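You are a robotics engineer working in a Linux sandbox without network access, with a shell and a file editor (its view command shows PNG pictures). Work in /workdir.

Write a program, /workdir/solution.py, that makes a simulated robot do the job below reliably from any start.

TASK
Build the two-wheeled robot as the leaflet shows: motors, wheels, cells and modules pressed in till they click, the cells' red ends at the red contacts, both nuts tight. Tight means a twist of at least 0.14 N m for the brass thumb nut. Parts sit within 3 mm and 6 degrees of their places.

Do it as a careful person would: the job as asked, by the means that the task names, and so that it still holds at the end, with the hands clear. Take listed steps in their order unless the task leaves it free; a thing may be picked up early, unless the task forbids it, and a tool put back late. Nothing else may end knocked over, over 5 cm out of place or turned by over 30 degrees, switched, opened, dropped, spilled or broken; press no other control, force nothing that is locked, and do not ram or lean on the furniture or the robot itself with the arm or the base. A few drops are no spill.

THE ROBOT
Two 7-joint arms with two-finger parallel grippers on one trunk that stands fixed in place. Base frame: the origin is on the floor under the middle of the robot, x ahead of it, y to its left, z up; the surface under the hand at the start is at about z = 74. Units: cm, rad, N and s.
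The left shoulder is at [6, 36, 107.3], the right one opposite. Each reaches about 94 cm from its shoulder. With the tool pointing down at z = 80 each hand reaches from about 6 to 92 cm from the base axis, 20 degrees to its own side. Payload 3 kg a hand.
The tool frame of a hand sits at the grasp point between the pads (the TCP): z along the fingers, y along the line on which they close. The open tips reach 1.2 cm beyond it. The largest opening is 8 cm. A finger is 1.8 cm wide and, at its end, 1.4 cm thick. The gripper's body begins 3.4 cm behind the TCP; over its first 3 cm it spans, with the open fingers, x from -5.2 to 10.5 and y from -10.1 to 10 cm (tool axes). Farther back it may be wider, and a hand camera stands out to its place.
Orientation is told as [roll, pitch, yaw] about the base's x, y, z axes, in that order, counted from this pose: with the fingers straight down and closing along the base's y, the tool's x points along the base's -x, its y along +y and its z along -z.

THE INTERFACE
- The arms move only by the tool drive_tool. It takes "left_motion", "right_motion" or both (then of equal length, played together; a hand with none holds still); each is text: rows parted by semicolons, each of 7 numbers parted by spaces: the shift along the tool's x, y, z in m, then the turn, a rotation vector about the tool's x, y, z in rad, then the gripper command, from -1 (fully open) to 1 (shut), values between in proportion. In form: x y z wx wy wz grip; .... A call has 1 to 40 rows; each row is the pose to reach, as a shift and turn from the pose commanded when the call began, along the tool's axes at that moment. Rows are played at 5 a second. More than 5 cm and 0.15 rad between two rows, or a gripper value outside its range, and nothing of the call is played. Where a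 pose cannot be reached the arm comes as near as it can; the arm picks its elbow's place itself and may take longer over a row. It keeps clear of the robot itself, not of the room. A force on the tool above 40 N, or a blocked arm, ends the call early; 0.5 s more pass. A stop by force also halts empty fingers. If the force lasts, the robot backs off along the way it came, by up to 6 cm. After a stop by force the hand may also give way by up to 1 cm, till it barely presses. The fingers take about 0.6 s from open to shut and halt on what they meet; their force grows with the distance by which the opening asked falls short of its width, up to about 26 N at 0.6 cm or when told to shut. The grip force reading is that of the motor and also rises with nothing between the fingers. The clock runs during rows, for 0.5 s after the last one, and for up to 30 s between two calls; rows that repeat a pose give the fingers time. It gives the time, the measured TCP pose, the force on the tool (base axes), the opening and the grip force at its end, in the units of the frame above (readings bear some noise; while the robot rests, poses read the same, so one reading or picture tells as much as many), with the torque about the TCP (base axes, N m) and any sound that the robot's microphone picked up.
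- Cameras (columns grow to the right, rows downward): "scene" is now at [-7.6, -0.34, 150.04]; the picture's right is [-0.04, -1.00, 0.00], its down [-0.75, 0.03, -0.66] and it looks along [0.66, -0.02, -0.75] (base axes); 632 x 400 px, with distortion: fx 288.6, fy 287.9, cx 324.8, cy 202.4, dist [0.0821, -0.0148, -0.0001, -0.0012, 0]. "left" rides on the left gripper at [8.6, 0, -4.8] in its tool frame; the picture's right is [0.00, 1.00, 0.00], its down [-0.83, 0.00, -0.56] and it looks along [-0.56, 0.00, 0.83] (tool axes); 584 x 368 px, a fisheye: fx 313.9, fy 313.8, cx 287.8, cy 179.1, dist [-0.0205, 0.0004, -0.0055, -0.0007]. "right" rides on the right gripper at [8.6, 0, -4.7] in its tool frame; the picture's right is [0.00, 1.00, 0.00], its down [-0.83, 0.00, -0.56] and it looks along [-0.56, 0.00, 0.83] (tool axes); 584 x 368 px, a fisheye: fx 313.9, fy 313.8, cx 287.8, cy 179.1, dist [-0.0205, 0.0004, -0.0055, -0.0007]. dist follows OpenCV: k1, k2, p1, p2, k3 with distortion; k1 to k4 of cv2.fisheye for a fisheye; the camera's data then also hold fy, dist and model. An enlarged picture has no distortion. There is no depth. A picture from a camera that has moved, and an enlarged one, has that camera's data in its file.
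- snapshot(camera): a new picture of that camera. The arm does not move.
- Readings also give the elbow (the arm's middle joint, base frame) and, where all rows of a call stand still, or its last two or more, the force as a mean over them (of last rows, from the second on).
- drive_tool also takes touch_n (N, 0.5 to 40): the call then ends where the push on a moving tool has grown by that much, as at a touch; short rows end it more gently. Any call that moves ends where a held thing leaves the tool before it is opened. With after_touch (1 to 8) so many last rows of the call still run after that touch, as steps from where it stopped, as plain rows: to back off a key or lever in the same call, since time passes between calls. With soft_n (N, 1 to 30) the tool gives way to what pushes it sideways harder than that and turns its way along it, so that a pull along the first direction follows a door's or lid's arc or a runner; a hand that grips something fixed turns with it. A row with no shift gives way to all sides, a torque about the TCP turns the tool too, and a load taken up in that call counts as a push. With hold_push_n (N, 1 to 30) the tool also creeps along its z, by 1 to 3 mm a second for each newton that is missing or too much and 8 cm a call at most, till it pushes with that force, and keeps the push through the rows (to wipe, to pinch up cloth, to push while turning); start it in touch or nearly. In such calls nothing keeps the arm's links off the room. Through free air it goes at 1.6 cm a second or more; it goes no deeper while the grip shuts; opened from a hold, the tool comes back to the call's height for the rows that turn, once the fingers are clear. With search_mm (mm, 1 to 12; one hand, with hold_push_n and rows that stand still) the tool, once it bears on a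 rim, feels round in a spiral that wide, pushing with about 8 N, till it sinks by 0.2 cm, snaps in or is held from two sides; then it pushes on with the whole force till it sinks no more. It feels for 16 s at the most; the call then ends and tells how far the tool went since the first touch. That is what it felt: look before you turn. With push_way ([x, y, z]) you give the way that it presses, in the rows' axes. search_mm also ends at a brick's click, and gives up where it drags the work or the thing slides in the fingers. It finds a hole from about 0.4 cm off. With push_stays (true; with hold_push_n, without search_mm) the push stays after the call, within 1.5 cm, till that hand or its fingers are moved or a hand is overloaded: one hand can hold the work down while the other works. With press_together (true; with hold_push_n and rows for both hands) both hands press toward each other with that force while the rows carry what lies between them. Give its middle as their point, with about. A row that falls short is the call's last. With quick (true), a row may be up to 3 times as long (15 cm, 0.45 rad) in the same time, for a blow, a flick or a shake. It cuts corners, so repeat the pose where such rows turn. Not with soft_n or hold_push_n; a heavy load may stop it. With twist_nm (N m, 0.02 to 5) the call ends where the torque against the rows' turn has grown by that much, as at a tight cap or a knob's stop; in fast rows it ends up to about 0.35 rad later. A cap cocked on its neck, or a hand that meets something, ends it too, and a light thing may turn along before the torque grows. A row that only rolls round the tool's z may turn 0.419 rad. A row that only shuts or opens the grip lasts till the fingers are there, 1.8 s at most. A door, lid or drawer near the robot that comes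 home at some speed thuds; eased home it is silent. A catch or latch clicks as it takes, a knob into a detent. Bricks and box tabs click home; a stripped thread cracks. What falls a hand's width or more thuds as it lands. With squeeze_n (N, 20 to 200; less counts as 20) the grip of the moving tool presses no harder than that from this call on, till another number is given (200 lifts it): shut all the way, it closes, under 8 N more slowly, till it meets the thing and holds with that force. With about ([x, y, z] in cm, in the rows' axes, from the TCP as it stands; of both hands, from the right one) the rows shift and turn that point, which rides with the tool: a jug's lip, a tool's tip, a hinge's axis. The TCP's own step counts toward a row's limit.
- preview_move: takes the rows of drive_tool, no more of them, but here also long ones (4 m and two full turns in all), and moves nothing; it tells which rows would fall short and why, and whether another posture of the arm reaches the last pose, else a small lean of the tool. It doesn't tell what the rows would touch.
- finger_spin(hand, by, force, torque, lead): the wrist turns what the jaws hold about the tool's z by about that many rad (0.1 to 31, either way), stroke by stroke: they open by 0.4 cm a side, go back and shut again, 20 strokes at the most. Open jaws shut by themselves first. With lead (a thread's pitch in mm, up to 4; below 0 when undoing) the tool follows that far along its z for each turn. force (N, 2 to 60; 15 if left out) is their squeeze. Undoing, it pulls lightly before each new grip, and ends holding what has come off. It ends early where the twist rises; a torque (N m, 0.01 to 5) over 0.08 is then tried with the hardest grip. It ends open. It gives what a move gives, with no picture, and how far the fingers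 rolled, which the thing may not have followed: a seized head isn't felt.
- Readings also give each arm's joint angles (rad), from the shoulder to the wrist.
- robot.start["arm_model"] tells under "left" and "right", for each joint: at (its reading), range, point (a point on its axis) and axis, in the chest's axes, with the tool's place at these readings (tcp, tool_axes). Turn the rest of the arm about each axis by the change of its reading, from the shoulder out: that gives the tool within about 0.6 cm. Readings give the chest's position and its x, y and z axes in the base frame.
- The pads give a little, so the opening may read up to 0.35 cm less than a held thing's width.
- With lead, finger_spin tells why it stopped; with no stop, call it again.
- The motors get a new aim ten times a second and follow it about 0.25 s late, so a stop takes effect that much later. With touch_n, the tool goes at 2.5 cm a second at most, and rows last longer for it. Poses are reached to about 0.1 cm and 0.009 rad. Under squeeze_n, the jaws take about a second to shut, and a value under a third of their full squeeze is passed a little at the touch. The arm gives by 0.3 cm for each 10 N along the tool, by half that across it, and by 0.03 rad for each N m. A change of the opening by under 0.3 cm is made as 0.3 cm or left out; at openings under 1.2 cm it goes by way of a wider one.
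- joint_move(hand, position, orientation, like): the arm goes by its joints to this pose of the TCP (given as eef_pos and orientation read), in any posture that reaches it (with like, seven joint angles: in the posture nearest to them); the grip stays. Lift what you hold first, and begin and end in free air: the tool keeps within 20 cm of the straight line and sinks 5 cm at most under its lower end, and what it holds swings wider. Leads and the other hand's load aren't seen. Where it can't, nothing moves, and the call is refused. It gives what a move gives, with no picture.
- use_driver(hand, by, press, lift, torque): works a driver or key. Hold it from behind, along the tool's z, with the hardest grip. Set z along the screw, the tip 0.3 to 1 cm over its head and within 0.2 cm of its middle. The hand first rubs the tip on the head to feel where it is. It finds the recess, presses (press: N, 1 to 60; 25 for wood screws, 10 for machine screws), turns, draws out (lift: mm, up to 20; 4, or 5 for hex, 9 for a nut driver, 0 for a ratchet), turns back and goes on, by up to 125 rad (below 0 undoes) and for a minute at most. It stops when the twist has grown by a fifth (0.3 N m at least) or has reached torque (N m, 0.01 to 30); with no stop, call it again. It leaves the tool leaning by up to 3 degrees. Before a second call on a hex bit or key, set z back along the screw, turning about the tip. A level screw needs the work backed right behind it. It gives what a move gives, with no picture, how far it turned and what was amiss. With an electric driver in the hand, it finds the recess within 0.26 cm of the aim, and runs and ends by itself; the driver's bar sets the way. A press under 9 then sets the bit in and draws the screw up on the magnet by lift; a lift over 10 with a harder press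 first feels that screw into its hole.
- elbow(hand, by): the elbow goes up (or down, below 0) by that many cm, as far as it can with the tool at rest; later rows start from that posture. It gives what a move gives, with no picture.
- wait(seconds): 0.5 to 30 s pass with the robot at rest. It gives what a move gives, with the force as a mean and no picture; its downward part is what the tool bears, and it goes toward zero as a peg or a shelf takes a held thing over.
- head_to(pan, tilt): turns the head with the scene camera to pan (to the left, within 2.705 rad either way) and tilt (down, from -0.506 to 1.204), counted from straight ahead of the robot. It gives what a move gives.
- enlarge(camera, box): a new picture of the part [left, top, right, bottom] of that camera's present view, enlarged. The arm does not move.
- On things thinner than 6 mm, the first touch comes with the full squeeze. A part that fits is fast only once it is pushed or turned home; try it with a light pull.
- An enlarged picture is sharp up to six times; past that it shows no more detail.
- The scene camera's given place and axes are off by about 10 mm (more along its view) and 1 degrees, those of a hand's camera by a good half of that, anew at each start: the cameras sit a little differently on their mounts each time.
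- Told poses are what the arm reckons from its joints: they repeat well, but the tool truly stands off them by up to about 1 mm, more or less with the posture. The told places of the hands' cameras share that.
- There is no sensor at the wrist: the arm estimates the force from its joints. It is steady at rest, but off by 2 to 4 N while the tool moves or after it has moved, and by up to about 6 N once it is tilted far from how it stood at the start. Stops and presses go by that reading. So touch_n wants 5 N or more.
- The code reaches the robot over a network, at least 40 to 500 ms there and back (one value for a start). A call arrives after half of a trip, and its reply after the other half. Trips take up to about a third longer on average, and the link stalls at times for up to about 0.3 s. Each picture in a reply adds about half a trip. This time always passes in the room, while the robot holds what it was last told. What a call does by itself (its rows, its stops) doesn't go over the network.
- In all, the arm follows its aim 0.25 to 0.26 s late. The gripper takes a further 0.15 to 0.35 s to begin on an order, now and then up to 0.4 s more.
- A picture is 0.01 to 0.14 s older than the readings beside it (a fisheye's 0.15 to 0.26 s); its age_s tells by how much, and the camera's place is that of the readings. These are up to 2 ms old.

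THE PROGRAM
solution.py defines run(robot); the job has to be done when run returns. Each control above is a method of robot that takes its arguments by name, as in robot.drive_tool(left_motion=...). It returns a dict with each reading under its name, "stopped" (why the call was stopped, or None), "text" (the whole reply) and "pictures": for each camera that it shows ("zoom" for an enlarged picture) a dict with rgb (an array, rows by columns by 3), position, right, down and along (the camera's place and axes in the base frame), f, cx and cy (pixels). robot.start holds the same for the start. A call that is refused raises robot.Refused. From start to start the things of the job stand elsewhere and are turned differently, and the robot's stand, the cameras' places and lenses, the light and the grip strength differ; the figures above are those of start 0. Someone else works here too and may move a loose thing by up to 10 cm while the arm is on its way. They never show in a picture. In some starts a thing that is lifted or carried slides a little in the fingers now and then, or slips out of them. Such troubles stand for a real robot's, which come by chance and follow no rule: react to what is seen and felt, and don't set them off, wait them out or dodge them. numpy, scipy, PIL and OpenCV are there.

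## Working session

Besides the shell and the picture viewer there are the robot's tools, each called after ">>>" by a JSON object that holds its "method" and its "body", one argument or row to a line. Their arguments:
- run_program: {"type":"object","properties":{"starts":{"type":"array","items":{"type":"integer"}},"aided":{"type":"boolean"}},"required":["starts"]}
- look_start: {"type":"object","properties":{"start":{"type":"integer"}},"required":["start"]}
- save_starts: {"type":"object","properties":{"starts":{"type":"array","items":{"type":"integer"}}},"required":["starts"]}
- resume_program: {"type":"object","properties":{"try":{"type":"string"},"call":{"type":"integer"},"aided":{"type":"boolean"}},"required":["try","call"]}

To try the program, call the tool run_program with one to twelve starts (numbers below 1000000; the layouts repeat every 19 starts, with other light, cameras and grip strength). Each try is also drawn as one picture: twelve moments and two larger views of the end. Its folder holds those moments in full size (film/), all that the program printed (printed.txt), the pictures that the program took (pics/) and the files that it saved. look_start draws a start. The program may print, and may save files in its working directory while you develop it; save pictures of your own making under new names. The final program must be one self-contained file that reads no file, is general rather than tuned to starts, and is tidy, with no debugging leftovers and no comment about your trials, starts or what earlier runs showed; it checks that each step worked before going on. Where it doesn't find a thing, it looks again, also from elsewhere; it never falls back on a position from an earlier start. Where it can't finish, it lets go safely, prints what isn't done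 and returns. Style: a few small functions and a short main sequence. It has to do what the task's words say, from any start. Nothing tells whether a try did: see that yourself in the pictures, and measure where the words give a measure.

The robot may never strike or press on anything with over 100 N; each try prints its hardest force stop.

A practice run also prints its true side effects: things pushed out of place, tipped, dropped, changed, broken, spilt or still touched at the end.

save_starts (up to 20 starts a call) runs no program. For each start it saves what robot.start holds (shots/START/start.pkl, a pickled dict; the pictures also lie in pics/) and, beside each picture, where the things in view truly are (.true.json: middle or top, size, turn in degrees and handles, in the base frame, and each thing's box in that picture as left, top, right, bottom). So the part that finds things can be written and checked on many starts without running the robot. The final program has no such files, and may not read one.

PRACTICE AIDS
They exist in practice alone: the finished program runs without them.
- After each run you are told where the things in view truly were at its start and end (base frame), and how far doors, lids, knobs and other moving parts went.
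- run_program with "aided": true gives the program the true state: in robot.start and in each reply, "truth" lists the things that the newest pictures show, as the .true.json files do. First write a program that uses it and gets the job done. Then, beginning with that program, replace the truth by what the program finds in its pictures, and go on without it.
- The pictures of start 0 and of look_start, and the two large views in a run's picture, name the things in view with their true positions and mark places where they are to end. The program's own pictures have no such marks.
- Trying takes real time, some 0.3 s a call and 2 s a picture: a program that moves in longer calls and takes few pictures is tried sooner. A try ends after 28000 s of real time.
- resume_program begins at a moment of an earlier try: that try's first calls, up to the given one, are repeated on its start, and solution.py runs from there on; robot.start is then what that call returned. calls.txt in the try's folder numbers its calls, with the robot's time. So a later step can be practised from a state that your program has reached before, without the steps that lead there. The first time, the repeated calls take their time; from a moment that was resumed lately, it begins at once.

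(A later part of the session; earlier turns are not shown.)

```bash
cd /workdir; cat src/a_vis.py src/b_kit.py
```

```text
"""Builds the two-wheeled robot from its kit, in the order of the leaflet."""
from collections import Counter, namedtuple
from contextlib import suppress
from functools import lru_cache
from itertools import product

import cv2
import numpy as np
from scipy.optimize import least_squares
from scipy.spatial import ConvexHull
from scipy.spatial.transform import Rotation as Rot

# ---------------------------------------------------------------- poses

def pose(at=(0, 0, 0), turn=(0, 0, 0)):
    """A 4 x 4 pose from a place and a rotation vector or matrix."""
    T = np.eye(4)
    T[:3, :3] = turn if np.ndim(turn) == 2 else Rot.from_rotvec(turn).as_matrix()
    T[:3, 3] = at
    return T


def inv(T):
    return pose(-T[:3, :3].T @ T[:3, 3], T[:3, :3].T)


def carry(T, points):
    return np.asarray(points) @ T[:3, :3].T + T[:3, 3]


def turn_of(T):
    return Rot.from_matrix(T[:3, :3]).as_rotvec()


def nudged(T, step):
    """T shifted and turned about its own origin, in base axes."""
    return pose(T[:3, 3] + step[:3], Rot.from_rotvec(step[3:]).as_matrix() @ T[:3, :3])


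def offset(A, B):
    """The step that nudges A onto B."""
    return np.r_[B[:3, 3] - A[:3, 3], turn_of(B @ inv(A))]


def yaw_of(T):
    return np.arctan2(T[1, 0], T[0, 0])


def unit(v):
    return v / (np.linalg.norm(v, axis=-1, keepdims=True) + 1e-12)


# ---------------------------------------------------------------- shapes

PAINT = {
    "alu": (1.0, 1.0, 1.03), "steel": (0.76, 0.76, 0.76), "white": (1.15, 1.15, 1.15), "black": (0.22, 0.22, 0.22),
    "jig": (0.4, 0.4, 0.42), "grey": (0.58, 0.58, 0.6), "yellow": (1.22, 1.0, 0.33), "blue": (0.4, 0.6, 1.01),
    "navy": (0.31, 0.44, 0.76), "red": (0.94, 0.3, 0.28), "green": (0.38, 0.85, 0.49), "board": (0.3, 0.74, 0.48),
    "gold": (1.0, 0.85, 0.5), "brass": (0.96, 0.85, 0.51), "tarnish": (0.31, 0.26, 0.09), "purple": (0.69, 0.44, 0.93),
    "edge": (0.65, 0.62, 0.5), "mat": (0.74, 0.85, 0.83), "table": (1.0, 1.0, 1.0),
}
PAINTS = list(PAINT)
GROUNDS, UNKNOWN = [PAINTS.index("mat"), PAINTS.index("table")], -1


def slab(paint, xs, ys, zs, corner=0.0):
    """A box with rounded upright corners; a single height gives a printed patch."""
    zs = (zs, zs + 0.003) if np.isscalar(zs) else zs
    (x0, x1), (y0, y1) = sorted(xs), sorted(ys)
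    angles = np.linspace(0, np.pi / 2, 4 if corner else 1)
    ring = [(x + sx * corner * (np.cos(a) - 1), y + sy * corner * (np.sin(a) - 1))
            for sx, x in ((-1, x0), (1, x1)) for sy, y in ((-1, y0), (1, y1)) for a in angles]
    return paint, np.array([(x, y, z) for x, y in ring for z in zs], float)


def turned(paint, axis, at, *profile, sides=24):
    """A round solid about an axis through `at`, from (height, radius) pairs."""
    if len(profile) == 1:
        profile = ((profile[0][0] - 0.003, profile[0][1]), (profile[0][0] + 0.003, profile[0][1]))
    a = np.arange(sides) * 2 * np.pi / sides
    rings = np.concatenate([np.c_[np.full(sides, h), r * np.cos(a), r * np.sin(a)] for h, r in profile])
    return paint, np.roll(rings, axis, axis=1) + at


def wall(paint, axis, run, inner, outer, height, bevel=0.0):
    """An upright wall along x or y with a lead-in at its inner top edge."""
    lip = inner + bevel * np.sign(outer - inner)
    section = [(inner, 0), (outer, 0), (outer, height), (lip, height), (inner, height - 1.7 * bevel)]
    return paint, np.array([((t, s, z), (s, t, z))[axis] for t in run for s, z in section], float)


def pocket(paint, x, y, half_x, half_y, thick, height, bevel=0.0):
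    return [solid for s in (-1, 1) for solid in (
        wall(paint, 0, (x - half_x - thick, x + half_x + thick), y + s * half_y, y + s * (half_y + thick), height, bevel),
        wall(paint, 1, (y - half_y - thick, y + half_y + thick), x + s * half_x, x + s * (half_x + thick), height, bevel))]


def span(middle, size):
    return middle - size / 2, middle + size / 2


class Shape:
    """A thing made of painted convex solids."""

    def __init__(self, *solids):
        self.solids = solids
        self.paint = np.array([PAINTS.index(paint) for paint, _ in solids])
        self.points = np.concatenate([points for _, points in solids])
        planes, ends, faces, owner, first = [], [], [], [], 0
        for k, (_, points) in enumerate(solids):
            hull = ConvexHull(points)
            planes.append(hull.equations[np.unique(hull.equations.round(5) + 0.0, axis=0, return_index=True)[1]])
            for i, corner in np.argwhere(hull.neighbors > np.arange(len(hull.neighbors))[:, None]):
                pair = hull.equations[[i, hull.neighbors[i, corner]]]
                if pair[0, :3] @ pair[1, :3] < 0.99999:
                    ends.append(np.delete(hull.simplices[i], corner) + first)
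                    faces.append(pair)
                    owner.append(k)
            first += len(points)
        self.first_plane = np.cumsum([0] + [len(p) for p in planes[:-1]])
        self.planes = np.concatenate(planes).astype(np.float32)
        self.ends, self.faces, self.owner = np.array(ends), np.array(faces), np.array(owner)
        self.low, self.high = self.points.min(0), self.points.max(0)
        a, b = self.points[self.ends.T]
        self.wires = np.unique(np.round(np.concatenate([a + share * (b - a) for share in np.linspace(0, 1, 9)]) * 2), axis=0) / 2
        self.middle, self.radius = (self.low + self.high) / 2, np.linalg.norm(self.high - self.low) / 2

    def holds(self, points, margin):
        """Whether any of the points lies in a solid, or within the margin of it."""
        points = points[np.linalg.norm(points - self.middle, axis=1) < self.radius + margin]
        outside = np.maximum.reduceat(points @ self.planes[:, :3].T + self.planes[:, 3], self.first_plane, axis=1)
        return bool((outside < margin).any())

    def cast(self, T, eye, rays):
        """Distance to the first solid on each ray (inf for none), and that solid's paint."""
        depth, paint = np.full(len(rays), np.inf), np.full(len(rays), UNKNOWN)
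        eye, rays = carry(inv(T), eye), rays @ T[:3, :3]
        near = np.linalg.norm(np.cross(self.middle - eye, rays), axis=1) < self.radius
        if near.any():
            slope = rays[near].astype(np.float32) @ self.planes[:, :3].T
            slope[slope == 0] = 1e-9
            t = -(self.planes @ np.append(eye, 1)).astype(np.float32) / slope
            enter = np.maximum.reduceat(np.where(slope < 0, t, -np.inf), self.first_plane, axis=1)
            leave = np.minimum.reduceat(np.where(slope > 0, t, np.inf), self.first_plane, axis=1)
            enter[(enter > leave) | (enter < 0)] = np.inf
            depth[near] = enter.min(1)
            paint[near] = self.paint[enter.argmin(1)]
        return depth, np.where(np.isfinite(depth), paint, UNKNOWN)


def cast(things, eye, rays):
    depth, paint = np.full(len(rays), np.inf), np.full(len(rays), UNKNOWN)
    for shape, T in things:
        d, p = shape.cast(T, eye, rays)
        paint, depth = np.where(d < depth, p, paint), np.minimum(d, depth)
    return depth, paint


# ---------------------------------------------------------------- pictures

def tint(rgb):
    """Log brightness and two colour coordinates of white-balanced values."""
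    r, g, b = np.moveaxis(np.asarray(rgb, np.float32), -1, 0)
    level = (r + g + b) / 3 + 0.15
    return np.stack([np.log(level), (r - g) / level, (r + g - 2 * b) / (1.73 * level)], -1)


TINTS = tint(list(PAINT.values()))
SPREADS = np.array([(0.35, s, s) for s in 0.06 + 0.22 * np.linalg.norm(TINTS[:, 1:], axis=1)], np.float32)


def likeness(tints, paint):
    """From 0 to 1: how well colours suit a paint."""
    return np.exp(-0.5 * (((tints - TINTS[paint]) / SPREADS[paint]) ** 2).sum(-1))


class View:
    """An undistorted, white-balanced picture with its camera's pose."""

    def __init__(self, picture, T, white):
        self.rgb = (picture["rgb"] / white).astype(np.float32)
        self.T, self.f, self.centre = T, picture["f"], np.array([picture["cx"], picture["cy"]])
        self.size = np.array(self.rgb.shape[1::-1])

    @property
    def eye(self):
        return self.T[:3, 3]

    def project(self, points):
        c = (np.asarray(points) - self.eye) @ self.T[:3, :3]
        return self.f * c[..., :2] / np.maximum(c[..., 2:], 0.1) + self.centre

    def rays(self, pixels):
        flat = (np.asarray(pixels) - self.centre) / self.f
        return unit(np.concatenate([flat, np.ones_like(flat[..., :1])], -1) @ self.T[:3, :3].T)

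    def shows(self, pixels, margin=3):
        return ((pixels > margin) & (pixels < self.size - 1 - margin)).all(-1)

    def colours(self, pixels, blur=0.7):
        grid = np.asarray(pixels, np.float32)
        return cv2.remap(cv2.GaussianBlur(self.rgb, (0, 0), blur), grid, None, cv2.INTER_LINEAR,
                         borderMode=cv2.BORDER_REPLICATE)


def outline(view, shape, T, others, count):
    """Points of the shape's visible paint borders: place, direction and the paints on either side."""
    facing = shape.faces @ np.append(carry(inv(T), view.eye), 1) > 0
    edges = np.flatnonzero(facing[:, 0] != facing[:, 1])
    a, b = (carry(T, shape.points[shape.ends[edges, k]]) for k in (0, 1))
    pa, pb = view.project(a), view.project(b)
    lengths = np.linalg.norm(pb - pa, axis=1)
    spacing = max(3.0, lengths.sum() / count)
    marks = np.arange(1.0, lengths.sum(), spacing)
    k = np.searchsorted(np.cumsum(lengths), marks)
    share = 1 - (np.cumsum(lengths)[k] - marks) / lengths[k]
    places = a[k] + share[:, None] * (b - a)[k]
    pixels, normals = view.project(places), unit(pb - pa)[k, ::-1] * (1, -1)
    distance = np.linalg.norm(places - view.eye, axis=1)
    own, keep = shape.paint[shape.owner[edges[k]]], view.shows(pixels)
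    sides = []
    for gap in (-0.3, 0.3, -2.0, 2.0):
        depth, paint = cast([(shape, T), *others], view.eye, view.rays(pixels + gap * normals))
        sides.append(paint)
        if abs(gap) < 1:
            keep &= depth > distance - 0.12 - 8 * distance / view.f
    keep &= (sides[0] != sides[1]) & ((sides[0] == own) | (sides[1] == own))
    keep &= (sides[0] == sides[2]) & (sides[1] == sides[3])
    keep &= (np.minimum(*sides[:2]) == UNKNOWN) | (np.abs(TINTS[sides[0]] - TINTS[sides[1]]).max(1) > 0.2)
    return dict(places=carry(inv(T), places)[keep], normals=normals[keep], paints=np.c_[sides[0], sides[1]][keep], spacing=spacing)


def find_edges(view, T, marks, reach):
    """Colour steps across each outline point: their offsets in pixels and how well they suit its paints."""
    step = max(0.8, reach / 10)
    along = np.arange(-13, 14) * step
    pixels = view.project(carry(T, marks["places"]))
    profile = view.colours(pixels[:, None] + along[:, None] * marks["normals"][:, None], 0.5 + 0.4 * step)
    level = np.sqrt(profile.mean(-1) + 0.1)[:, 1:-1]
    slope = np.linalg.norm(profile[:, 2:] - profile[:, :-2], axis=-1)
    before, here, after = slope[:, 1:-3], slope[:, 2:-2], slope[:, 3:-1]
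    offsets = along[3:-3] + step * np.clip(0.5 * (before - after) / np.minimum(before - 2 * here + after, -1e-6), -1, 1)
    score = (here >= before) * (here > after) * np.tanh((here / level[:, 2:-2] / 0.09) ** 2)
    tints = tint(profile)
    for paint, colours in zip(marks["paints"].T, (tints[:, :-6], tints[:, 6:])):
        score *= np.where(paint[:, None] == UNKNOWN, 0.8, 0.2 + 0.8 * np.sqrt(likeness(colours, paint[:, None])))
    jump = TINTS[marks["paints"][:, 1]] - TINTS[marks["paints"][:, 0]]
    wrong_way = np.einsum("nkc,nc->nk", tints[:, 5:-1] - tints[:, 1:-5], jump) < 0
    score[wrong_way & (marks["paints"].min(1) != UNKNOWN)[:, None]] *= 0.05
    return (pixels * marks["normals"]).sum(1)[:, None] + offsets, score


def edge_terms(view, T, marks, found, blur):
    """Each outline point's miss in pixels, its weight and its change with a step of the pose."""
    places = carry(T, marks["places"])
    misses = found[0] - (view.project(places) * marks["normals"]).sum(1)[:, None]
    votes = found[1] * np.exp(-0.5 * (misses / blur) ** 2)
    total = votes.sum(1)
    c = (places - view.eye) @ view.T[:3, :3]
    pull = np.c_[marks["normals"], -(marks["normals"] * c[:, :2]).sum(1) / c[:, 2]] * view.f / c[:, 2:] @ view.T[:3, :3].T
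    change = np.c_[pull, np.cross(places - T[:3, 3], pull)]
    return (votes * misses).sum(1) / (total + 1e-9), total / (total + 0.15), change


Fit = namedtuple("Fit", "pose seen support firmness")


def fit(shape, guess, views, slack, reach=0.4, others=(), axes=np.eye(3), count=900):
    """Refine a pose until the shape's outline lies on the pictures' edges.

    slack says how far the guess may be off along and about the given axes. Besides the pose, the result tells
    what share of the outline was seen, how many pixels long that is, and how firmly each direction is fixed.
    """
    frame = np.kron(np.eye(2), axes)
    prior, T = frame @ np.diag(1 / np.square(slack)) @ frame.T, guess
    for width in (reach, reach, reach / 2, reach / 4, reach / 10, 0):
        sights = []
        for view in views:
            marks = outline(view, shape, T, others, count)
            pixels = max(5.0, width * view.f / np.linalg.norm(T[:3, 3] - view.eye))
            if len(marks["places"]) > 10:
                sights.append((view, marks, find_edges(view, T, marks, pixels), pixels))
        if not sights:
            return Fit(T, 0.0, 0.0, prior)
        for share in (0.6, 0.4, 0.3, 0.2):
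            firmness, push, weights, support = prior.copy(), prior @ offset(T, guess), [], 0.0
            for view, marks, found, pixels in sights:
                miss, weight, change = edge_terms(view, T, marks, found, share * pixels)
                weights.append(weight)
                support += weight.sum() * marks["spacing"]
                weight = weight * min(1.0, 60 / len(weight)) / (0.2 * pixels) ** 2
                firmness += change.T @ (weight[:, None] * change)
                push += change.T @ (weight * miss)
            T = nudged(T, 1.3 * np.linalg.solve(firmness, push))
    return Fit(T, np.concatenate(weights).mean(), support, firmness)


def surest(firm, *loose):
    """The fit that kept to what was expected, unless one of the others explains clearly more of the picture."""
    best = max((firm, *loose), key=lambda found: found.support)
    return best if best.support > 1.2 * firm.support else firm


def solve_mount(sights, mount_slack=(0.6, 0.01)):
    """How a camera really sits, from poses of one fixed, level thing fitted under its told poses."""
    def misses(x):
        thing = pose(x[6:9], (0, 0, x[9]))
        rows = [x[:6] / np.repeat(mount_slack, 3)]
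        for told, relative, firmness in sights:
            spread = np.linalg.inv(firmness) + np.diag(np.repeat([0.03, 0.002], 3) ** 2)
            rows.append(np.linalg.solve(np.linalg.cholesky(spread), offset(told @ pose(x[:3], x[3:6]) @ relative, thing)))
        return np.concatenate(rows)
    first = sights[0][0] @ sights[0][1]
    result = least_squares(misses, np.r_[np.zeros(6), first[:3, 3], yaw_of(first)], loss="soft_l1")
    x = result.x
    return pose(x[:3], x[3:6]), pose(x[6:9], (0, 0, x[9])), np.sqrt(np.mean(result.fun ** 2))
# ---------------------------------------------------------------- the kit, each part as it sits in the finished robot

STUDS = (-4.8, 1.0)
HOLDERS = (3.3, 6.4)
BAY = (-1.8, 3.4)
SHAFT = (-2.1, 1.1)
PLUGS = {"driver": (4.3, 3.0, 0.675, 0.675), "screen": (4.3, -2.8, 0.475, 0.975), "buzzer": (-3.4, -3.2, 0.475, 0.475),
         "controller": (0.0, 0.0, 0.475, 2.175), "sensor": (-5.3, 0.0, 0.625, 1.275)}


def chassis_solids():
    yield slab("alu", (-8.6, 7.8), (-4.6, 4.6), (-0.3, 0), 0.5)
    yield from (turned("steel", 2, (x, 0, 0), (0, 0.29), (3.65, 0.29), (3.8, 0.17), sides=12) for x in STUDS)
    for s, mark, contact in ((1, "yellow", "black"), (-1, "blue", "red")):
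        yield slab(mark, span(-6.6, 1.4), span(s * BAY[1], 1.4), 0, 0.3)
        yield from pocket("black", BAY[0], s * BAY[1], 3.295, 0.993, 0.2, 0.7, 0.1)
        for x in HOLDERS:
            yield wall(contact, 0, span(x, 2.32), s * 3.305, s * 3.605, 1.5, 0.16)
            yield from (wall("black", 1, (s * 2.0, s * 3.305), x + d * 0.96, x + d * 1.16, 1.05, 0.1) for d in (-1, 1))


def deck_solids():
    yield from circuit_board("board", (-6.3, 6.1), (-4.4, 4.4), -0.25, 0, 0.4)
    yield slab("grey", span(-3.3, 0.8), span(2.9, 1.0), (0, 0.15))
    yield from (turned("black", 2, (x, 0, 0), (0, 0.35), sides=16) for x in (-2.9, 2.9))
    for x, y, half_x, half_y in PLUGS.values():
        half_x, half_y = half_x + 0.035, half_y + 0.035
        yield from pocket("black", x, y, half_x, half_y, 0.2, 0.7, 0.1)[:3]
        yield from (wall("black", 1, (y + s * 0.25, y + s * (half_y + 0.2)), x + half_x, x + half_x + 0.2, 0.7, 0.1) for s in (-1, 1))
        yield slab("black", span(x, 2 * half_x), span(y, 2 * half_y), (0, 0.03))


def circuit_board(paint, xs, ys, bottom=0.8, top=0.96, corner=0.2):
    return slab("edge", xs, ys, (bottom, top - 0.003), corner), slab(paint, xs, ys, top - 0.003, corner)


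def module(name, *solids):
    half_x, half_y = PLUGS[name][2:]
    return Shape(slab("black", (-half_x, half_x), (-half_y, half_y), (0, 0.8)),
                 slab("black", (half_x, half_x + 0.14), (-0.16, 0.16), (0, 0.7)), *solids)


def motor(paint, side):
    corners = [slab(paint, (-3.25 + a, 0.55 - a), (-0.95 + b, 0.95 - b), (c, 2.2 - c))[1] for a, b, c in 0.09 * (1 - np.eye(3))]
    ring = [(y, 1.1 + s * np.sqrt(1.04 ** 2 - y * y)) for y in np.linspace(-0.9, 0.9, 9) for s in (-1, 1)]
    can = [(paint, np.array([(x, y, z) for x in xs for y, z in ring])) for paint, xs in (("steel", (0.55, 2.8)), ("black", (2.8, 3.25)))]
    shaft = turned("white", 1, (SHAFT[0], 0, SHAFT[1]), (side * 0.95, 0.27), (side * 2.15, 0.27), (side * 2.25, 0.17), sides=16)
    return Shape((paint, np.concatenate(corners)), *can, shaft)


ORIGIN = (0, 0, 0)
CHASSIS = Shape(*chassis_solids())
SHAPES = {
    "yellow motor": motor("yellow", 1),
    "blue motor": motor("blue", -1),
    "wheel": Shape(turned("black", 1, ORIGIN, (-0.79, 2.6), (-0.55, 2.695), (0.55, 2.695), (0.79, 2.6), sides=48),
                   turned("steel", 1, ORIGIN, (-0.8, 2.0), (0.8, 2.0), sides=48), turned("red", 1, ORIGIN, (-0.85, 0.445)),
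                   turned("black", 1, ORIGIN, (0.85, 0.3), sides=16)),
    "cell": Shape(turned("green", 1, ORIGIN, (-2.21, 0.912), (3.19, 0.912), (3.25, 0.85)),
                  turned("red", 1, ORIGIN, (-3.19, 0.85), (-3.13, 0.912), (-2.21, 0.912)),
                  turned("steel", 1, ORIGIN, (-3.25, 0.35), (-3.19, 0.35), sides=16), turned("steel", 1, ORIGIN, (3.25, 0.68))),
    "spacer": Shape(turned("steel", 2, ORIGIN, (0.01, 0.7), (2.79, 0.7)), *(turned("white", 2, ORIGIN, (z, 0.7)) for z in (0.007, 2.793)),
                    *(turned("black", 2, ORIGIN, (z, 0.35), sides=16) for z in (0, 2.8))),
    "deck": Shape(*deck_solids()),
    "nut": Shape(turned("brass", 2, ORIGIN, (0.68, 1.1), (1.58, 1.1)), turned("brass", 2, ORIGIN, (0, 0.755), (0.68, 0.755)),
                 turned("tarnish", 2, ORIGIN, (1.58, 0.34), sides=16)),
    "screen": module("screen", *circuit_board("navy", (-1.35, 1.35), (-1.35, 1.35)), slab("black", (-1.12, 0.645), (-1.29, 1.29), (0.96, 1.21)),
                     *(turned("gold", 2, (1.05, y, 0), (0.96, 0.16), sides=12) for y in (-1.1, 1.1))),
    "driver": module("driver", *circuit_board("red", (-1.2, 1.2), (-1.1, 1.1)), slab("steel", (-0.5, 0.9), (-0.7, 0.7), (0.96, 1.95)),
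                     turned("gold", 2, (-0.87, 0.6, 0), (0.96, 0.2), (1.26, 0.2), sides=16)),
    "buzzer": module("buzzer", turned("black", 2, ORIGIN, (0.8, 0.8), (0.9, 0.9), (1.69, 0.9), (1.8, 0.785), sides=32),
                     slab("white", span(-0.6, 0.2), span(0, 0.5), 1.8), turned("steel", 2, ORIGIN, (1.8, 0.16), sides=12)),
    "sensor": module("sensor", slab("purple", (0.39, 0.55), (-2.25, 2.25), (0.8, 2.9)),
                     *(turned("steel", 0, (0, y, 1.9), (-0.65, 0.8), (0.39, 0.8)) for y in (-1.3, 1.3))),
    "controller": module("controller", *circuit_board("grey", (-1.4, 1.4), (-2.8, 2.8)), slab("white", (-0.84, 0.84), (0.02, 1.8), (0.96, 1.27)),
                         slab("black", (-0.9, 0.9), (1.8, 2.8), (0.96, 1.0)), slab("white", (-0.41, 0.41), (-2.75, -2.03), (0.96, 1.26), 0.1),
                         *(slab("white", span(x, 0.3), span(-2.17, 0.4), (0.96, 1.08)) for x in (-0.9, 0.9))),
}


def fixture_solids():
    yield slab("jig", (-8.95, 8.14), (-4.95, 4.95), (TABLE, -0.31))
    for s in (-1, 1):
        for x, d in ((-8.67, -1), (7.86, 1)):
            yield slab("jig", (x - 1.2 * d, x + 0.28 * d), (s * 4.67, s * 4.95), (TABLE, 0.29))
            yield slab("jig", (x, x + 0.28 * d), (s * 3.17, s * 4.95), (TABLE, 0.29))
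        yield slab("jig", span(RACK[0], 5.2), span(s * RACK[1], 4.0), (TABLE, TABLE + 0.3))
        yield from ((paint, points + (0, 0, TABLE)) for paint, points in pocket("jig", RACK[0], s * RACK[1], 2.24, 0.94, 0.25, 1.2))
        for x in (TRAY[0] - 2.3, TRAY[0] + 2.3):
            yield slab("jig", span(x, 2.4), (TRAY[1] + s * 3.3, TRAY[1] + s * 3.55), (TABLE, TABLE + 1.22))
            yield from (slab("jig", span(x + d * 1.07, 0.26), (TRAY[1] + s * 2.0, TRAY[1] + s * 3.3), (TABLE, TABLE + 1.22)) for d in (-1, 1))
        yield slab("jig", span(STAND[0] + s * 4.4, 0.8), span(STAND[1], 5.6), (TABLE, TABLE + 1.2))
    yield slab("jig", span(TRAY[0], 7.2), span(TRAY[1], 7.6), (TABLE, TABLE + 0.28))
    yield slab("jig", span(STAND[0], 10.4), span(STAND[1], 5.6), (TABLE, TABLE + 0.25))


def leaflet_solids():
    """The leaflet's lower part with the green of its drawings, from points along its foot and up its face."""
    def print_of(paint, corners, proud):
        return paint, np.array([(h / 2 - d, y, TABLE + 0.87 * h) for y, h in corners for d in (proud, proud - 0.01)])
    yield print_of("table", product((-21, 21), (0.4, 10)), 0)
    yield print_of("black", product((-21, 21), (0.15, 0.4)), 0)
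    for corners in (((18.3, 4.3), (15, 7), (12.5, 6.2), (15, 2.8)), ((6.3, 4.6), (2.5, 8.2), (-0.7, 7.2), (2.3, 3.1)),
                    product((-10.8, -14.5), (1.7, 7))):
        yield print_of("board", corners, 0.02)


def easel(x, ys):
    """The room that a leaflet takes on its stand."""
    return [slab("white", (x - 0.2 + 0.55 * z, x + 24), ys, (TABLE, TABLE + z + 1)) for z in range(28)]


def neighbour_solids():
    """The other kits and their leaflets, as room that the hands keep out of."""
    yield from easel(21.5, (42.5, 70)) + easel(12, (-70, -60))
    for x, y, radius in ((0, 39, 2.5), (0, 48, 2.1), (-8.5, 42.4, 1.4), (-8.5, 48.3, 1.4)):
        yield turned("white", 2, (x, y, TABLE), (0, radius), (2.3, radius), sides=12)
    yield slab("white", (7, 13), (51, 70), (TABLE, TABLE + 2.0))
    yield slab("white", (-10, 13), (53, 70), (TABLE, TABLE + 9.0))


TABLE, RACK, TRAY, STAND = -3.03, (5.0, 15.0), (-6.5, 24.5), (8.6, -25.5)
FIXTURES, NEIGHBOURS = Shape(*fixture_solids()), Shape(*neighbour_solids())
LEAFLET, EASEL = Shape(*leaflet_solids()), Shape(*easel(0, (-21.7, 21.7)))
BEDS = [("cell", TRAY, 3.2, 1.19), ("deck", STAND, 6.5, 1.45), *(("wheel", (RACK[0], s * RACK[1]), 1.5, 3.0) for s in (-1, 1))]
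HERE = np.eye(4)


def finger_solids(width):
    for s in (-1, 1):
        yield slab("black", (-0.9, 0.9), (s * width / 2, s * (width / 2 + 1.45)), (-0.6, 1.2))
        yield "steel", np.array([(x, s * (width / 2 + y), z) for x in (-1.1, 1.1)
                                 for y, z in ((0.7, -0.6), (1.45, -0.6), (2.6, -2.7), (2.6, -3.4), (1.0, -3.4))])


DECK = pose((-1.9, 0, 3.05))
STEPS = [
    ("yellow motor", pose((BAY[0], BAY[1], 0))), ("blue motor", pose((BAY[0], -BAY[1], 0))),
    *(("wheel", pose((BAY[0] + SHAFT[0], side * 5.57, SHAFT[1]), (0, 0, turn))) for side, turn in ((-1, 0), (1, np.pi))),
    *(("cell", pose((x, 0, 0.91))) for x in HOLDERS),
    *(("spacer", pose((x, 0, 0))) for x in STUDS),
    ("deck", DECK),
    *(("nut", pose((x, 0, DECK[2, 3]))) for x in STUDS),
    *((name, DECK @ pose((*PLUGS[name][:2], 0))) for name in ("screen", "driver", "buzzer", "sensor", "controller")),
]
TIGHT = 0.14
LET_GO = {"cell": 0.6, "spacer": 0.6, "nut": 0.1}
ENTRY = {"wheel": 0.95, "cell": 1.5, "spacer": 3.8, "deck": 1.0}
PRESS_AT = {"yellow motor": (-0.3, 0, 3.4), "blue motor": (-0.3, 0, 3.4), "wheel": (0, -1.72, 0.3), "cell": (0, 0, 2.11), "screen": (0, 0, 2.41),
            "driver": (0, 0, 3.15), "buzzer": (0, 0, 3.0), "sensor": (0, 0, 4.1), "controller": (0, 0, 2.47)}
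```

```bash
cd /workdir; cat src/c_arm.py src/d_bench.py src/e_plan.py src/f_move.py
```

```text
# ---------------------------------------------------------------- arms

DOWN = np.diag([-1.0, 1.0, -1.0])


class Trouble(Exception):
    """A step did not go as meant."""


class Halt(Exception):
    """The job cannot be finished."""


def hand_pose(at, yaw=0.0, pitch=0.0, roll=0.0):
    return pose(at, Rot.from_euler("xyz", (roll, pitch, yaw)).as_matrix() @ DOWN)


def shifted(T, shift):
    return pose(T[:3, 3] + shift, T[:3, :3])


def camera_pose(picture):
    u, _, v = np.linalg.svd(np.c_[picture["right"], picture["down"], picture["along"]])
    return pose(picture["position"], u @ v)


def angles_of(T):
    """The yaw, pitch and roll of a hand pose."""
    return Rot.from_matrix(T[:3, :3] @ DOWN).as_euler("xyz")[::-1]


def sweeps(A, B, stride):
    """Evenly spaced hand poses from A to B: turning the short way round, then the long way."""
    start, way = angles_of(A), B[:3, 3] - A[:3, 3]
    short = (angles_of(B) - start + np.pi) % (2 * np.pi) - np.pi
    for turn in (short, short - (np.copysign(2 * np.pi, short[0]), 0, 0)):
        count = int(np.ceil(max(0.1, np.linalg.norm(way) / stride, np.hypot(abs(turn[0]) + abs(turn[2]), turn[1]) / 0.14)))
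        yield [hand_pose(A[:3, 3] + share * way, *(start + share * turn)) for share in np.arange(1, count + 1) / count]


class Chain:
    """An arm's kinematics, to foresee what it can reach."""

    def __init__(self, start, side):
        model, chest = start["arm_model"][side], pose(start["chest position"], np.transpose(start["chest axes"]))
        self.rest, (self.low, self.high) = np.array(model["at"]), np.transpose(model["range"])
        self.points, self.axes = carry(chest, model["point"]), unit(np.array(model["axis"]) @ chest[:3, :3].T)
        self.tool = chest @ pose(model["tcp"], np.transpose(model["tool_axes"]))

    def forward(self, angles):
        T, points, axes = np.eye(4), [], []
        for point, axis, R in zip(self.points, self.axes, Rot.from_rotvec(self.axes * (angles - self.rest)[:, None]).as_matrix()):
            points.append(carry(T, point))
            axes.append(T[:3, :3] @ axis)
            T = T @ pose(point - R @ point, R)
        return T @ self.tool, np.array(points), np.array(axes)

    def solve(self, goal, angles, margin=0.04):
        """Joint angles near the given ones that reach the goal, or None."""
        low, high = self.low + margin, self.high - margin
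        for _ in range(40):
            T, points, axes = self.forward(angles)
            miss = offset(T, goal) / (30, 30, 30, 1, 1, 1)
            if np.linalg.norm(miss) < 1e-3:
                return angles
            J = np.r_[np.cross(axes, T[:3, 3] - points).T / 30, axes.T]
            for _ in range(2):
                step = J.T @ np.linalg.solve(J @ J.T + 1e-3 * np.eye(6), miss)
                J[:, ((angles <= low) & (step < 0)) | ((angles >= high) & (step > 0))] = 0
            angles = np.clip(angles + step * min(1, 0.4 / (np.abs(step).max() + 1e-9)), low, high)
        return None

    def follow(self, path, angles):
        for T in path[2:-1:3] + path[-1:]:
            angles = self.solve(T, angles)
            if angles is None:
                break
        return angles


class Arm:
    """One arm with its gripper and camera. Its poses are in the chassis's frame, as this arm reckons it."""

    def __init__(self, robot, side):
        self.robot, self.side, self.reply = robot, side, robot.start
        self.sign = 1 if side == "left" else -1
        self.chain = Chain(robot.start, side)
        self.frame, self.mount, self.white, self.opening = np.eye(4), np.eye(4), np.full(3, 170.0), 8.0
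        self.clicked, self.load, self.hold = False, None, None
        self.lens, self.home = robot.start["pictures"][side], self.read("joint angles")
        self.camera = inv(self.pose) @ camera_pose(self.lens)

    def read(self, name):
        return np.array(self.reply[f"{self.side}_{name}"], float)

    @property
    def pose(self):
        return inv(self.frame) @ hand_pose(self.read("eef_pos"), *self.read("orientation")[::-1])

    @property
    def width(self):
        return float(self.read("grip_width"))

    def outward(self, T):
        """The direction from the shoulder to a pose."""
        return unit(T[:3, 3] - carry(inv(self.frame), self.chain.points[0]))

    def strain(self, goal):
        """How near to their limits the joints come at a pose: zero if well clear, infinite if it is out of reach."""
        goal = self.frame @ goal
        guess = min((np.r_[self.home[:6], roll] for roll in np.linspace(self.chain.low[6], self.chain.high[6], 10)[1:-1]),
                    key=lambda angles: np.linalg.norm(offset(self.chain.forward(angles)[0], goal)[3:]))
        angles = self.chain.solve(goal, guess, 0.15)
        if angles is None:
            return np.inf
        return 4 * np.maximum(0.55 - np.minimum(angles - self.chain.low, self.chain.high - angles), 0).sum()

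    def roll_left(self):
        """How much farther the wrist can roll about the tool's z."""
        roll = self.read("joint angles")[6]
        return roll - self.chain.low[6] if self.side == "left" else self.chain.high[6] - roll

    def route(self, stops):
        """For each stop, the poses by which the joints can get there from the one before; None if they cannot."""
        legs, angles = [[self.pose]], self.read("joint angles")
        for stop in stops:
            for leg in sweeps(legs[-1][-1], stop, 2.5 if self.load else 4.5):
                end = self.chain.follow([self.frame @ T for T in leg], angles)
                if end is not None:
                    break
            else:
                return None
            legs, angles = legs + [leg], end
        return legs[1:]

    def drive(self, path, **options):
        """Play poses as rows, counted from where the tool reads. False if a call was stopped."""
        while path:
            here = inv(self.pose)
            count = min(len(path), 40 if all(np.linalg.norm(turn_of(here @ T)) < 2.8 for T in path[:40]) else 18)
            rows = [(*(here @ T)[:3, 3] / 100, *turn_of(here @ T), 1 - self.opening / 4) for T in path[:count]]
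            text = ";".join(" ".join(f"{value:.6f}" for value in row) for row in rows)
            self.reply = self.robot.drive_tool(**{f"{self.side}_motion": text}, **options)
            self.clicked |= any(sound in str(self.reply.get("heard")) for sound in ("snap", "click"))
            if self.load and "left the tool" in str(self.reply["stopped"]):
                self.lose_load()
                raise Trouble("it slipped out of the fingers")
            if self.reply["stopped"] or (path[count:] and not self.near(path[count - 1])):
                return False
            path = path[count:]
        return True

    def lose_load(self):
        self.load.pose = self.pose @ inv(self.hold)
        self.load = None

    def near(self, goal, within=0.4):
        miss = offset(self.pose, goal)
        return np.linalg.norm(miss[:3]) < within and np.linalg.norm(miss[3:]) < within / 15

    def move(self, goal, stride=2.0, rest=0, **options):
        """Go straight to a nearby pose."""
        path = next(sweeps(self.pose, goal, stride))
        return self.drive(path + path[-1:] * rest, **options)

    def settle(self, goal, within=0.04):
        for _ in range(4):
            if self.near(goal, within) or not self.move(goal):
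                break

    def grip(self, opening, **options):
        """Open or shut the fingers to a width; returns the width they reach."""
        self.opening = float(np.clip(opening, 0, 8))
        self.drive([self.pose] * 2, **options)
        return self.width

    def look(self, point, radius):
        """An enlarged view of a ball of this radius around a point."""
        c = carry(inv(self.pose @ self.camera @ self.mount), point)
        centre = self.lens["f"] * np.arctan2(np.hypot(*c[:2]), c[2]) * unit(c[:2]) + (self.lens["cx"], self.lens["cy"])
        half, size = max(42.0, self.lens["f"] * np.arctan(radius / np.linalg.norm(c))), np.array(self.lens["rgb"].shape[1::-1])
        centre = np.clip(centre, 20, size - 20)
        box = np.r_[np.maximum(centre - half, 0), np.minimum(centre + half, size)]
        picture = self.robot.enlarge(camera=self.side, box=[int(v) for v in box])["pictures"]["zoom"]
        return View(picture, inv(self.frame) @ camera_pose(picture) @ self.mount, self.white)
# ---------------------------------------------------------------- the bench

class Part:
    def __init__(self, kind, T):
        self.kind, self.shape, self.pose = kind, SHAPES[kind], T
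        self.placed = False

    @property
    def middle(self):
        return carry(self.pose, self.shape.middle)


class Bench:
    """The arms and all that is known of the parts."""

    def __init__(self, robot):
        self.robot, self.arms = robot, [Arm(robot, "left"), Arm(robot, "right")]
        self.parts, self.working, self.leaflet, self.failures = [], None, pose((17, 0, 0)), Counter()

    def things(self, but=None):
        return [(CHASSIS, HERE), (FIXTURES, HERE)] + [(part.shape, part.pose) for part in self.parts if part is not but]

    def scenery(self):
        return [(NEIGHBOURS, HERE), (EASEL, self.leaflet)]

    def relief(self, but=None):
        return Relief(self.things(but) + self.scenery())

    def begin_step(self):
        self.failures.clear()
        for arm in self.arms:
            arm.clicked = False

    @property
    def clicked(self):
        return any(arm.clicked for arm in self.arms)

    def loose(self, kind):
        return [part for part in self.parts if part.kind == kind and not part.placed]

    def missing(self):
        return Counter(kind for kind, _ in STEPS) - Counter(part.kind for part in self.parts)
# ---------------------------------------------------------------- room for the hand

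@lru_cache(None)
def hand_points(width, gap=0.0):
    """Points on the hand's surface, in its own frame, with the pads' way as they close from a gap beyond this width."""
    def grid(xs, ys, zs):
        return np.stack(np.meshgrid(xs, ys, zs), -1).reshape(-1, 3)
    line, inner, width = np.linspace, width / 2, min(width + 2 * gap, 8)
    pad = grid(line(-0.9, 0.9, 10), line(inner, width / 2 + 1.45, 9), (1.2, 0.6, 0, -0.6))
    shank = np.concatenate([grid((-1.1, 0, 1.1), width / 2 + y + line(-1, 0, 3), z) for y, z in zip(line(1.6, 2.6, 5), line(-0.9, -2.7, 5))])
    body = np.concatenate([grid(line(-x, x, 7), line(0, 10.5, 18), z) for x, z in ((2.4, -3.1), (3.0, -5), (3.5, -7), (3.5, -9.5))])
    sides = np.concatenate([grid(x, line(0, 1.9, 3), z) for x, z in (
        (line(-5.6, -3, 5), -4.2), (-5.6, line(-8.5, -4.2, 6)), (line(3, 9.4, 10), -4.1), (10.2, -5.0), (11.0, -6.0), (11.7, -7.2))])
    a = line(0, np.pi, 16)
    wrist = np.concatenate([np.c_[r * np.cos(a), r * np.sin(a), z + 0 * a] for r, z in ((6, -10), (6.5, -13), (7, -17), (8, -22))])
    half = np.concatenate([pad, shank, body, sides, wrist])
    return np.concatenate([half, half * (1, -1, 1)])


class Relief:
    """The height of whatever stands on the bench, millimetre by millimetre."""

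    CORNER = np.array([-60.0, -70.0])

    def __init__(self, things):
        self.heights, self.grown = np.full((1050, 1400), TABLE, np.float32), {}
        solids = [carry(T, points) for shape, T in things for _, points in shape.solids]
        for points in sorted(solids, key=lambda points: points[:, 2].max()):
            ring = cv2.convexHull(np.round((points[:, :2] - self.CORNER)[:, ::-1] * 160).astype(np.int32))
            cv2.fillConvexPoly(self.heights, ring, float(points[:, 2].max()), cv2.LINE_8, 4)

    def room(self, points, margin):
        """How far the points stand above all that is within the margin of them; below zero they collide."""
        if margin not in self.grown:
            size = 2 * round(10 * margin) + 1
            self.grown[margin] = cv2.dilate(self.heights, np.ones((size, size), np.uint8))
        cells = np.clip(np.round((points[..., :2] - self.CORNER) * 10).astype(int), 0, np.array(self.heights.shape) - 1)
        return (points[..., 2] - self.grown[margin][cells[..., 0], cells[..., 1]]).min(-1)


# ---------------------------------------------------------------- choosing a grasp

# Where each kind may be pinched: point, direction of the jaws, width, depths on the pads, cost.
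ALONG_X, ALONG_Y, ALONG_Z = (0, 0, 90), (0, 0, 0), (90, 0, 0)
MOTOR_PINCHES = [((-0.4, 0, 1.6), ALONG_Y, 1.9, (0.5, 0.8), 0), ((0, 0, 1.5), ALONG_X, 6.5, (0.5, 0.8), 2),
                 ((0.2, 0, 1.8), ALONG_Y, 1.9, (0.9,), 4), ((-0.4, 0, 1.1), ALONG_Z, 2.2, (0.7,), 4)]
PINCHES = {
    "yellow motor": MOTOR_PINCHES,
    "blue motor": MOTOR_PINCHES,
    "wheel": [((0, -0.3, 0), ALONG_X, 5.39, (0.65, 0.85), 0)],
    "cell": [((0, 0, 0.4), ALONG_Y, 6.5, (0.8, 0.95), 0), ((0, 0, 0), ALONG_X, 1.82, (0.5, 0.8), 1)],
    "spacer": [((0, 0, 2.3), ALONG_Y, 1.4, (0.5, 0.8), 0)],
    "deck": [((0, 0, 0.45), ALONG_X, 1.42, (0.9,), 0), ((0, 0, 0.45), ALONG_Y, 4.82, (0.9,), 0.5)],
    "nut": [((0, 0, 1.2), ALONG_Y, 2.2, (0.9,), 0), ((0, 0, 1.15), ALONG_Y, 2.2, (0.6,), 4)],
    "screen": [((0, 0, 0.88), jaws, 2.7, (0.6, 0.8), 0) for jaws in (ALONG_X, ALONG_Y)],
    "driver": [((0, 0, 0.88), ALONG_Y, 2.2, (0.6, 0.8), 0), ((0, 0, 0.88), ALONG_X, 2.4, (0.6, 0.8), 0)],
    "buzzer": [((0, 0, 1.3), (0, 0, turn), 1.8, (0.6, 0.85), 0) for turn in range(0, 180, 20)],
    "sensor": [((0.47, 0, z), ALONG_Y, 4.5, (0.3, 0.6, 0.9), 0) for z in (1.9, 2.4)]
    + [((-0.05, 0, 2.2), ALONG_X, 1.2, (0.6, 0.85), 1), ((0.4, 0, 1.45), ALONG_Z, 2.9, (0.6, 0.85), 2)],
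    "controller": [((0, 0, 0.88), ALONG_Y, 5.6, (0.6, 0.8), 0), ((0, 0, 0.88), ALONG_X, 2.8, (0.6, 0.8), 0)],
}
ROUND_ABOUT = {"wheel": 1, "cell": 1, "spacer": 2, "nut": 2}
Grasp = namedtuple("Grasp", "pose width cost")
Plan = namedtuple("Plan", "cost arm part grasp pick gap put direct")


@lru_cache(None)
def grasps(kind):
    """Hand poses in the part's frame at which only the pads meet it."""
    shape, found = SHAPES[kind], []
    for point, jaws, width, depths, cost in PINCHES[kind]:
        hand = hand_points(width + 0.4)
        for yaw, lean, depth in product((0, np.pi), np.radians(range(0, 360, 10)), depths):
            G = pose(point, np.radians(jaws)) @ hand_pose(ORIGIN, yaw, lean) @ pose((0, 0, -depth))
            if not shape.holds(carry(G, hand), 0.08):
                found.append(Grasp(G, width, cost + depth - depths[0]))
    return found


def same_poses(kind, T):
    """All poses in which a part looks and sits as it does at T."""
    if kind not in ROUND_ABOUT:
        return T[None]
    return np.array([T @ pose(turn=np.eye(3)[ROUND_ABOUT[kind]] * angle) for angle in np.radians(np.arange(0, 360, 15))])


def hand_choices(relief, poses, grasp, gaps, clear):
    """The clear hand poses for a grasp on any of the part's poses, cheapest first, each with its cost and finger gap."""
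    hands = poses @ grasp.pose
    hands = hands[(hands[:, 2, 2] < -0.45) & (np.abs(hands[:, 2, 1]) < 0.3)]
    choices = []
    for rank, gap in enumerate(gaps if len(hands) else ()):
        points = hand_points(grasp.width + 0.4, gap - 0.2) @ hands[:, :3, :3].transpose(0, 2, 1) + hands[:, None, :3, 3]
        rooms = np.array([relief.room(points, margin) for margin in (0.2, 0.4, 0.8)]) > clear
        costs = rank + (0, 1.5, 0.5) @ ~rooms + 4 * np.arccos(-hands[:, 2, 2].clip(-1, 1)) + 0.1 * hands[:, 0, 0]
        choices += [(cost, T, gap) for cost, T in zip(costs[rooms[0]], hands[rooms[0]])]
    return sorted(choices, key=lambda choice: choice[0])


def best_reached(arm, choices):
    """The cheapest of the sorted choices for this arm, counting the strain on its joints; None if it reaches none."""
    best = (np.inf,)
    for cost, T, gap in choices[:16]:
        if cost + 0.2 < best[0]:
            cost += arm.strain(shifted(T, 1.5 * arm.outward(T) + (0, 0, 3)))
            best = (cost, T, gap) if cost < best[0] else best
    return best if best[1:] else None


def best_plan(bench, part, poses, places, direct=False, gaps=(0.6, 0.3)):
    """The cheapest way to take the part as if it lay at one of the poses and set it at one of the places, or None."""
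    relief, offers, best = bench.relief(but=part), [], None
    for grasp in grasps(part.kind):
        if direct and (grasp.cost >= 4 or part.kind == "nut" and grasp.pose[2, 2] > -0.999):
            continue
        picks = hand_choices(relief, poses, grasp, gaps, 0.2)
        puts = picks and hand_choices(relief, places, grasp, (0.25,), 0.1)
        for arm in bench.arms if puts else ():
            base = grasp.cost + bench.failures[arm.side] + bench.failures[id(grasp)] + 0.5 * (arm is not bench.working)
            base -= 0.03 * arm.sign * (poses[0, 1, 3] + places[0, 1, 3])
            offers.append((base + picks[0][0] + puts[0][0], base, arm, grasp, picks, puts))
    for least, base, arm, grasp, picks, puts in sorted(offers, key=lambda offer: offer[0])[:100]:
        if best and least >= best.cost:
            break
        pick = best_reached(arm, picks)
        put = pick and best_reached(arm, puts)
        if put and not (best and base + pick[0] + put[0] >= best.cost):
            best = Plan(base + pick[0] + put[0], arm, part, grasp, pick[1], pick[2], put[1] @ inv(grasp.pose), direct)
    return best


@lru_cache(None)
def restings(kind):
    """The poses in which a part can lie on the table at the origin, the way it is laid out first."""
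    shape, downs = SHAPES[kind], [np.array((-1, 0, 0) if kind == "sensor" else (0, 0, -1))]
    hulls = [ConvexHull(points) for _, points in shape.solids]
    centre = np.average([(hull.min_bound + hull.max_bound) / 2 for hull in hulls], 0, [hull.volume for hull in hulls])
    facets = ConvexHull(shape.points).equations
    depths = facets @ np.append(centre, 1)
    for k in np.argsort(-depths):
        down = facets[k, :3]
        stable = (facets @ np.append(centre - depths[k] * down, 1)).max() < 0.002
        axis = 2 if kind == "buzzer" else ROUND_ABOUT.get(kind)
        if stable and all(down @ other < 0.9 and (axis is None or abs(down[axis] - other[axis]) > 0.4) for other in downs):
            downs.append(down)
    turns = [Rot.align_vectors([(0, 0, -1)], [down])[0].as_matrix() for down in downs]
    return [pose((*-(R @ shape.middle)[:2], TABLE - (shape.points @ R[2]).min()), R) for R in turns]


def free_spot(bench, part):
    """The freest spot of table that both arms reach."""
    free = cv2.distanceTransform((bench.relief(but=part).heights < TABLE + 0.1).astype(np.uint8), cv2.DIST_L2, 3)[::10, ::10] / 10
    spots = np.moveaxis(np.indices(free.shape), 0, -1) + Relief.CORNER
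    middle = carry(inv(bench.arms[0].frame), (48, 0, 0))[:2]
    worth = np.minimum(free, part.shape.radius + 9) - 0.3 * np.linalg.norm(spots - middle, axis=-1) - 99 * (spots[..., 0] < -28)
    return (*spots[np.unravel_index(worth.argmax(), worth.shape)], 0)


def spun(kind, T, degrees=range(0, 360, 15)):
    """T turned about the upright through the part's middle."""
    if kind in ROUND_ABOUT and abs(T[2, ROUND_ABOUT[kind]]) > 0.9:
        return T[None]
    middle = pose(carry(T, SHAPES[kind].middle))
    return np.array([middle @ pose(turn=(0, 0, angle)) @ inv(middle) @ T for angle in np.radians(degrees)])


def relay_plan(bench, part):
    """A way to lay the part on a free spot, as near to upright as can be; if it is hemmed in, with the jaws askew."""
    kind, spot = part.kind, free_spot(bench, part)
    ways = [spun(kind, shifted(T, spot), range(0, 360, 45)) for T in sorted(restings(kind), key=lambda T: -T[2, 2])]
    askew = np.concatenate([same_poses(kind, T) for T in spun(kind, part.pose, (-28, -14, 14, 28))])
    for extra, poses, gaps in ((4, same_poses(kind, part.pose), (0.6, 0.3)), (20, askew, (1.1,))):
        for places in ways:
            upright = places[0, 2, 2]
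            if upright > part.pose[2, 2] - 0.3 and best_plan(bench, part, poses, places, gaps=gaps):
                promising = [T for T in places if upright < 0.9 and best_plan(bench, part, same_poses(kind, T), ways[0])]
                plan = (promising and best_plan(bench, part, poses, np.array(promising), gaps=gaps)) or best_plan(bench, part, poses, places, gaps=gaps)
                return plan._replace(cost=plan.cost + extra + 10 * (1 - upright))
    return None


def plan_for(bench, kind, goal):
    """Straight to the goal if that can be done well, else by way of a free spot where the part is gripped anew."""
    parts, places = bench.loose(kind), same_poses(kind, shifted(goal, (0, 0, LET_GO.get(kind, 0))))
    plans = [best_plan(bench, part, same_poses(kind, part.pose), places, direct=True) for part in parts]
    if not any(plan and plan.cost < 5 for plan in plans):
        plans += [relay_plan(bench, part) for part in parts]
    return min(filter(None, plans), key=lambda plan: plan.cost, default=None)
# ---------------------------------------------------------------- moving about

UP = np.array([0.0, 0.0, 1.0])


def at_height(T, z):
    return shifted(T, UP * (z - T[2, 3]))


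def lack_of_room(arm, relief, path):
    """How much higher a path has to lie for the hand and its load to pass well over everything."""
    points = np.concatenate([hand_points(width)[::5] for width in (0, 2.7, 5.4, 8)])
    if arm.load:
        points = np.r_[points, carry(pose((0, 0, 1)) @ inv(arm.hold), arm.load.shape.wires)]
    swept = np.array([carry(T, points) for T in path])
    swept = np.concatenate([swept[:-1] + share * np.diff(swept, axis=0) for share in (0, 0.33, 0.67, 1)]).reshape(-1, 3)
    return max(1.2 - relief.room(swept, 1.0), TABLE + 4 - swept[:, 2].min())


def lowest_route(arm, relief, stops):
    """The level at which the hand can pass over the stops, and the legs up to it, across and down to the last stop."""
    level = max(stop[2, 3] for stop in stops)
    for _ in range(4):
        legs = arm.route([at_height(stop, level) for stop in stops] + stops[-1:])
        lack = legs and lack_of_room(arm, relief, sum(legs[1:-1], legs[0][-1:]))
        if legs is None or lack <= 0:
            return legs and (level, legs)
        level += lack + 0.05
    return None


def travel(bench, arm, goal):
    """Up, across and down to a pose, as low as the things on the bench allow; round the leaflets if that is better."""
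    if bench.working not in (None, arm):
        park(bench, bench.working)
    bench.working = arm
    relief, start, routes = bench.relief(but=arm.load), arm.pose, []
    for limit in (99, 8, 0):
        drawn_back = [shifted(T, (limit - T[0, 3], 0, 0)) for T in (start, goal) if T[0, 3] > limit]
        routes += filter(None, [lowest_route(arm, relief, [start, *drawn_back, goal])])
        if routes and routes[-1][0] < max(start[2, 3], goal[2, 3]) + 6:
            break
    if not routes:
        raise Trouble(f"the {arm.side} arm finds no way")
    legs = min(routes, key=lambda route: route[0] + 0.5 * len(route[1]))[1]
    if not arm.drive([T for leg in legs for T in leg + leg[1:][-1:]] + [goal]) or not arm.near(goal, 0.8):
        raise Trouble(f"the {arm.side} arm was held up")


def park(bench, arm):
    """Take the arm out of the way; by its joints if its posture has become awkward."""
    place = (56, 50 * arm.sign, 100)
    try:
        travel(bench, arm, inv(arm.frame) @ hand_pose(place))
    except Trouble:
        arm.move(at_height(arm.pose, 25))
        arm.move(shifted(arm.pose, (min(0, -10 - arm.pose[0, 3]), 0, 0)))
        arm.reply = arm.robot.joint_move(hand=arm.side, position=list(place), orientation=[0, 0, 0], like=arm.home.tolist())
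    bench.working = None


def fingers(arm):
    return Shape(*finger_solids(arm.width)), arm.pose


def around(bench, arm, part, *also):
    """What may hide a part from the hand's camera, or stand behind it."""
    return [thing for thing in bench.things(but=part) if thing[0] not in also] + [fingers(arm)]
```

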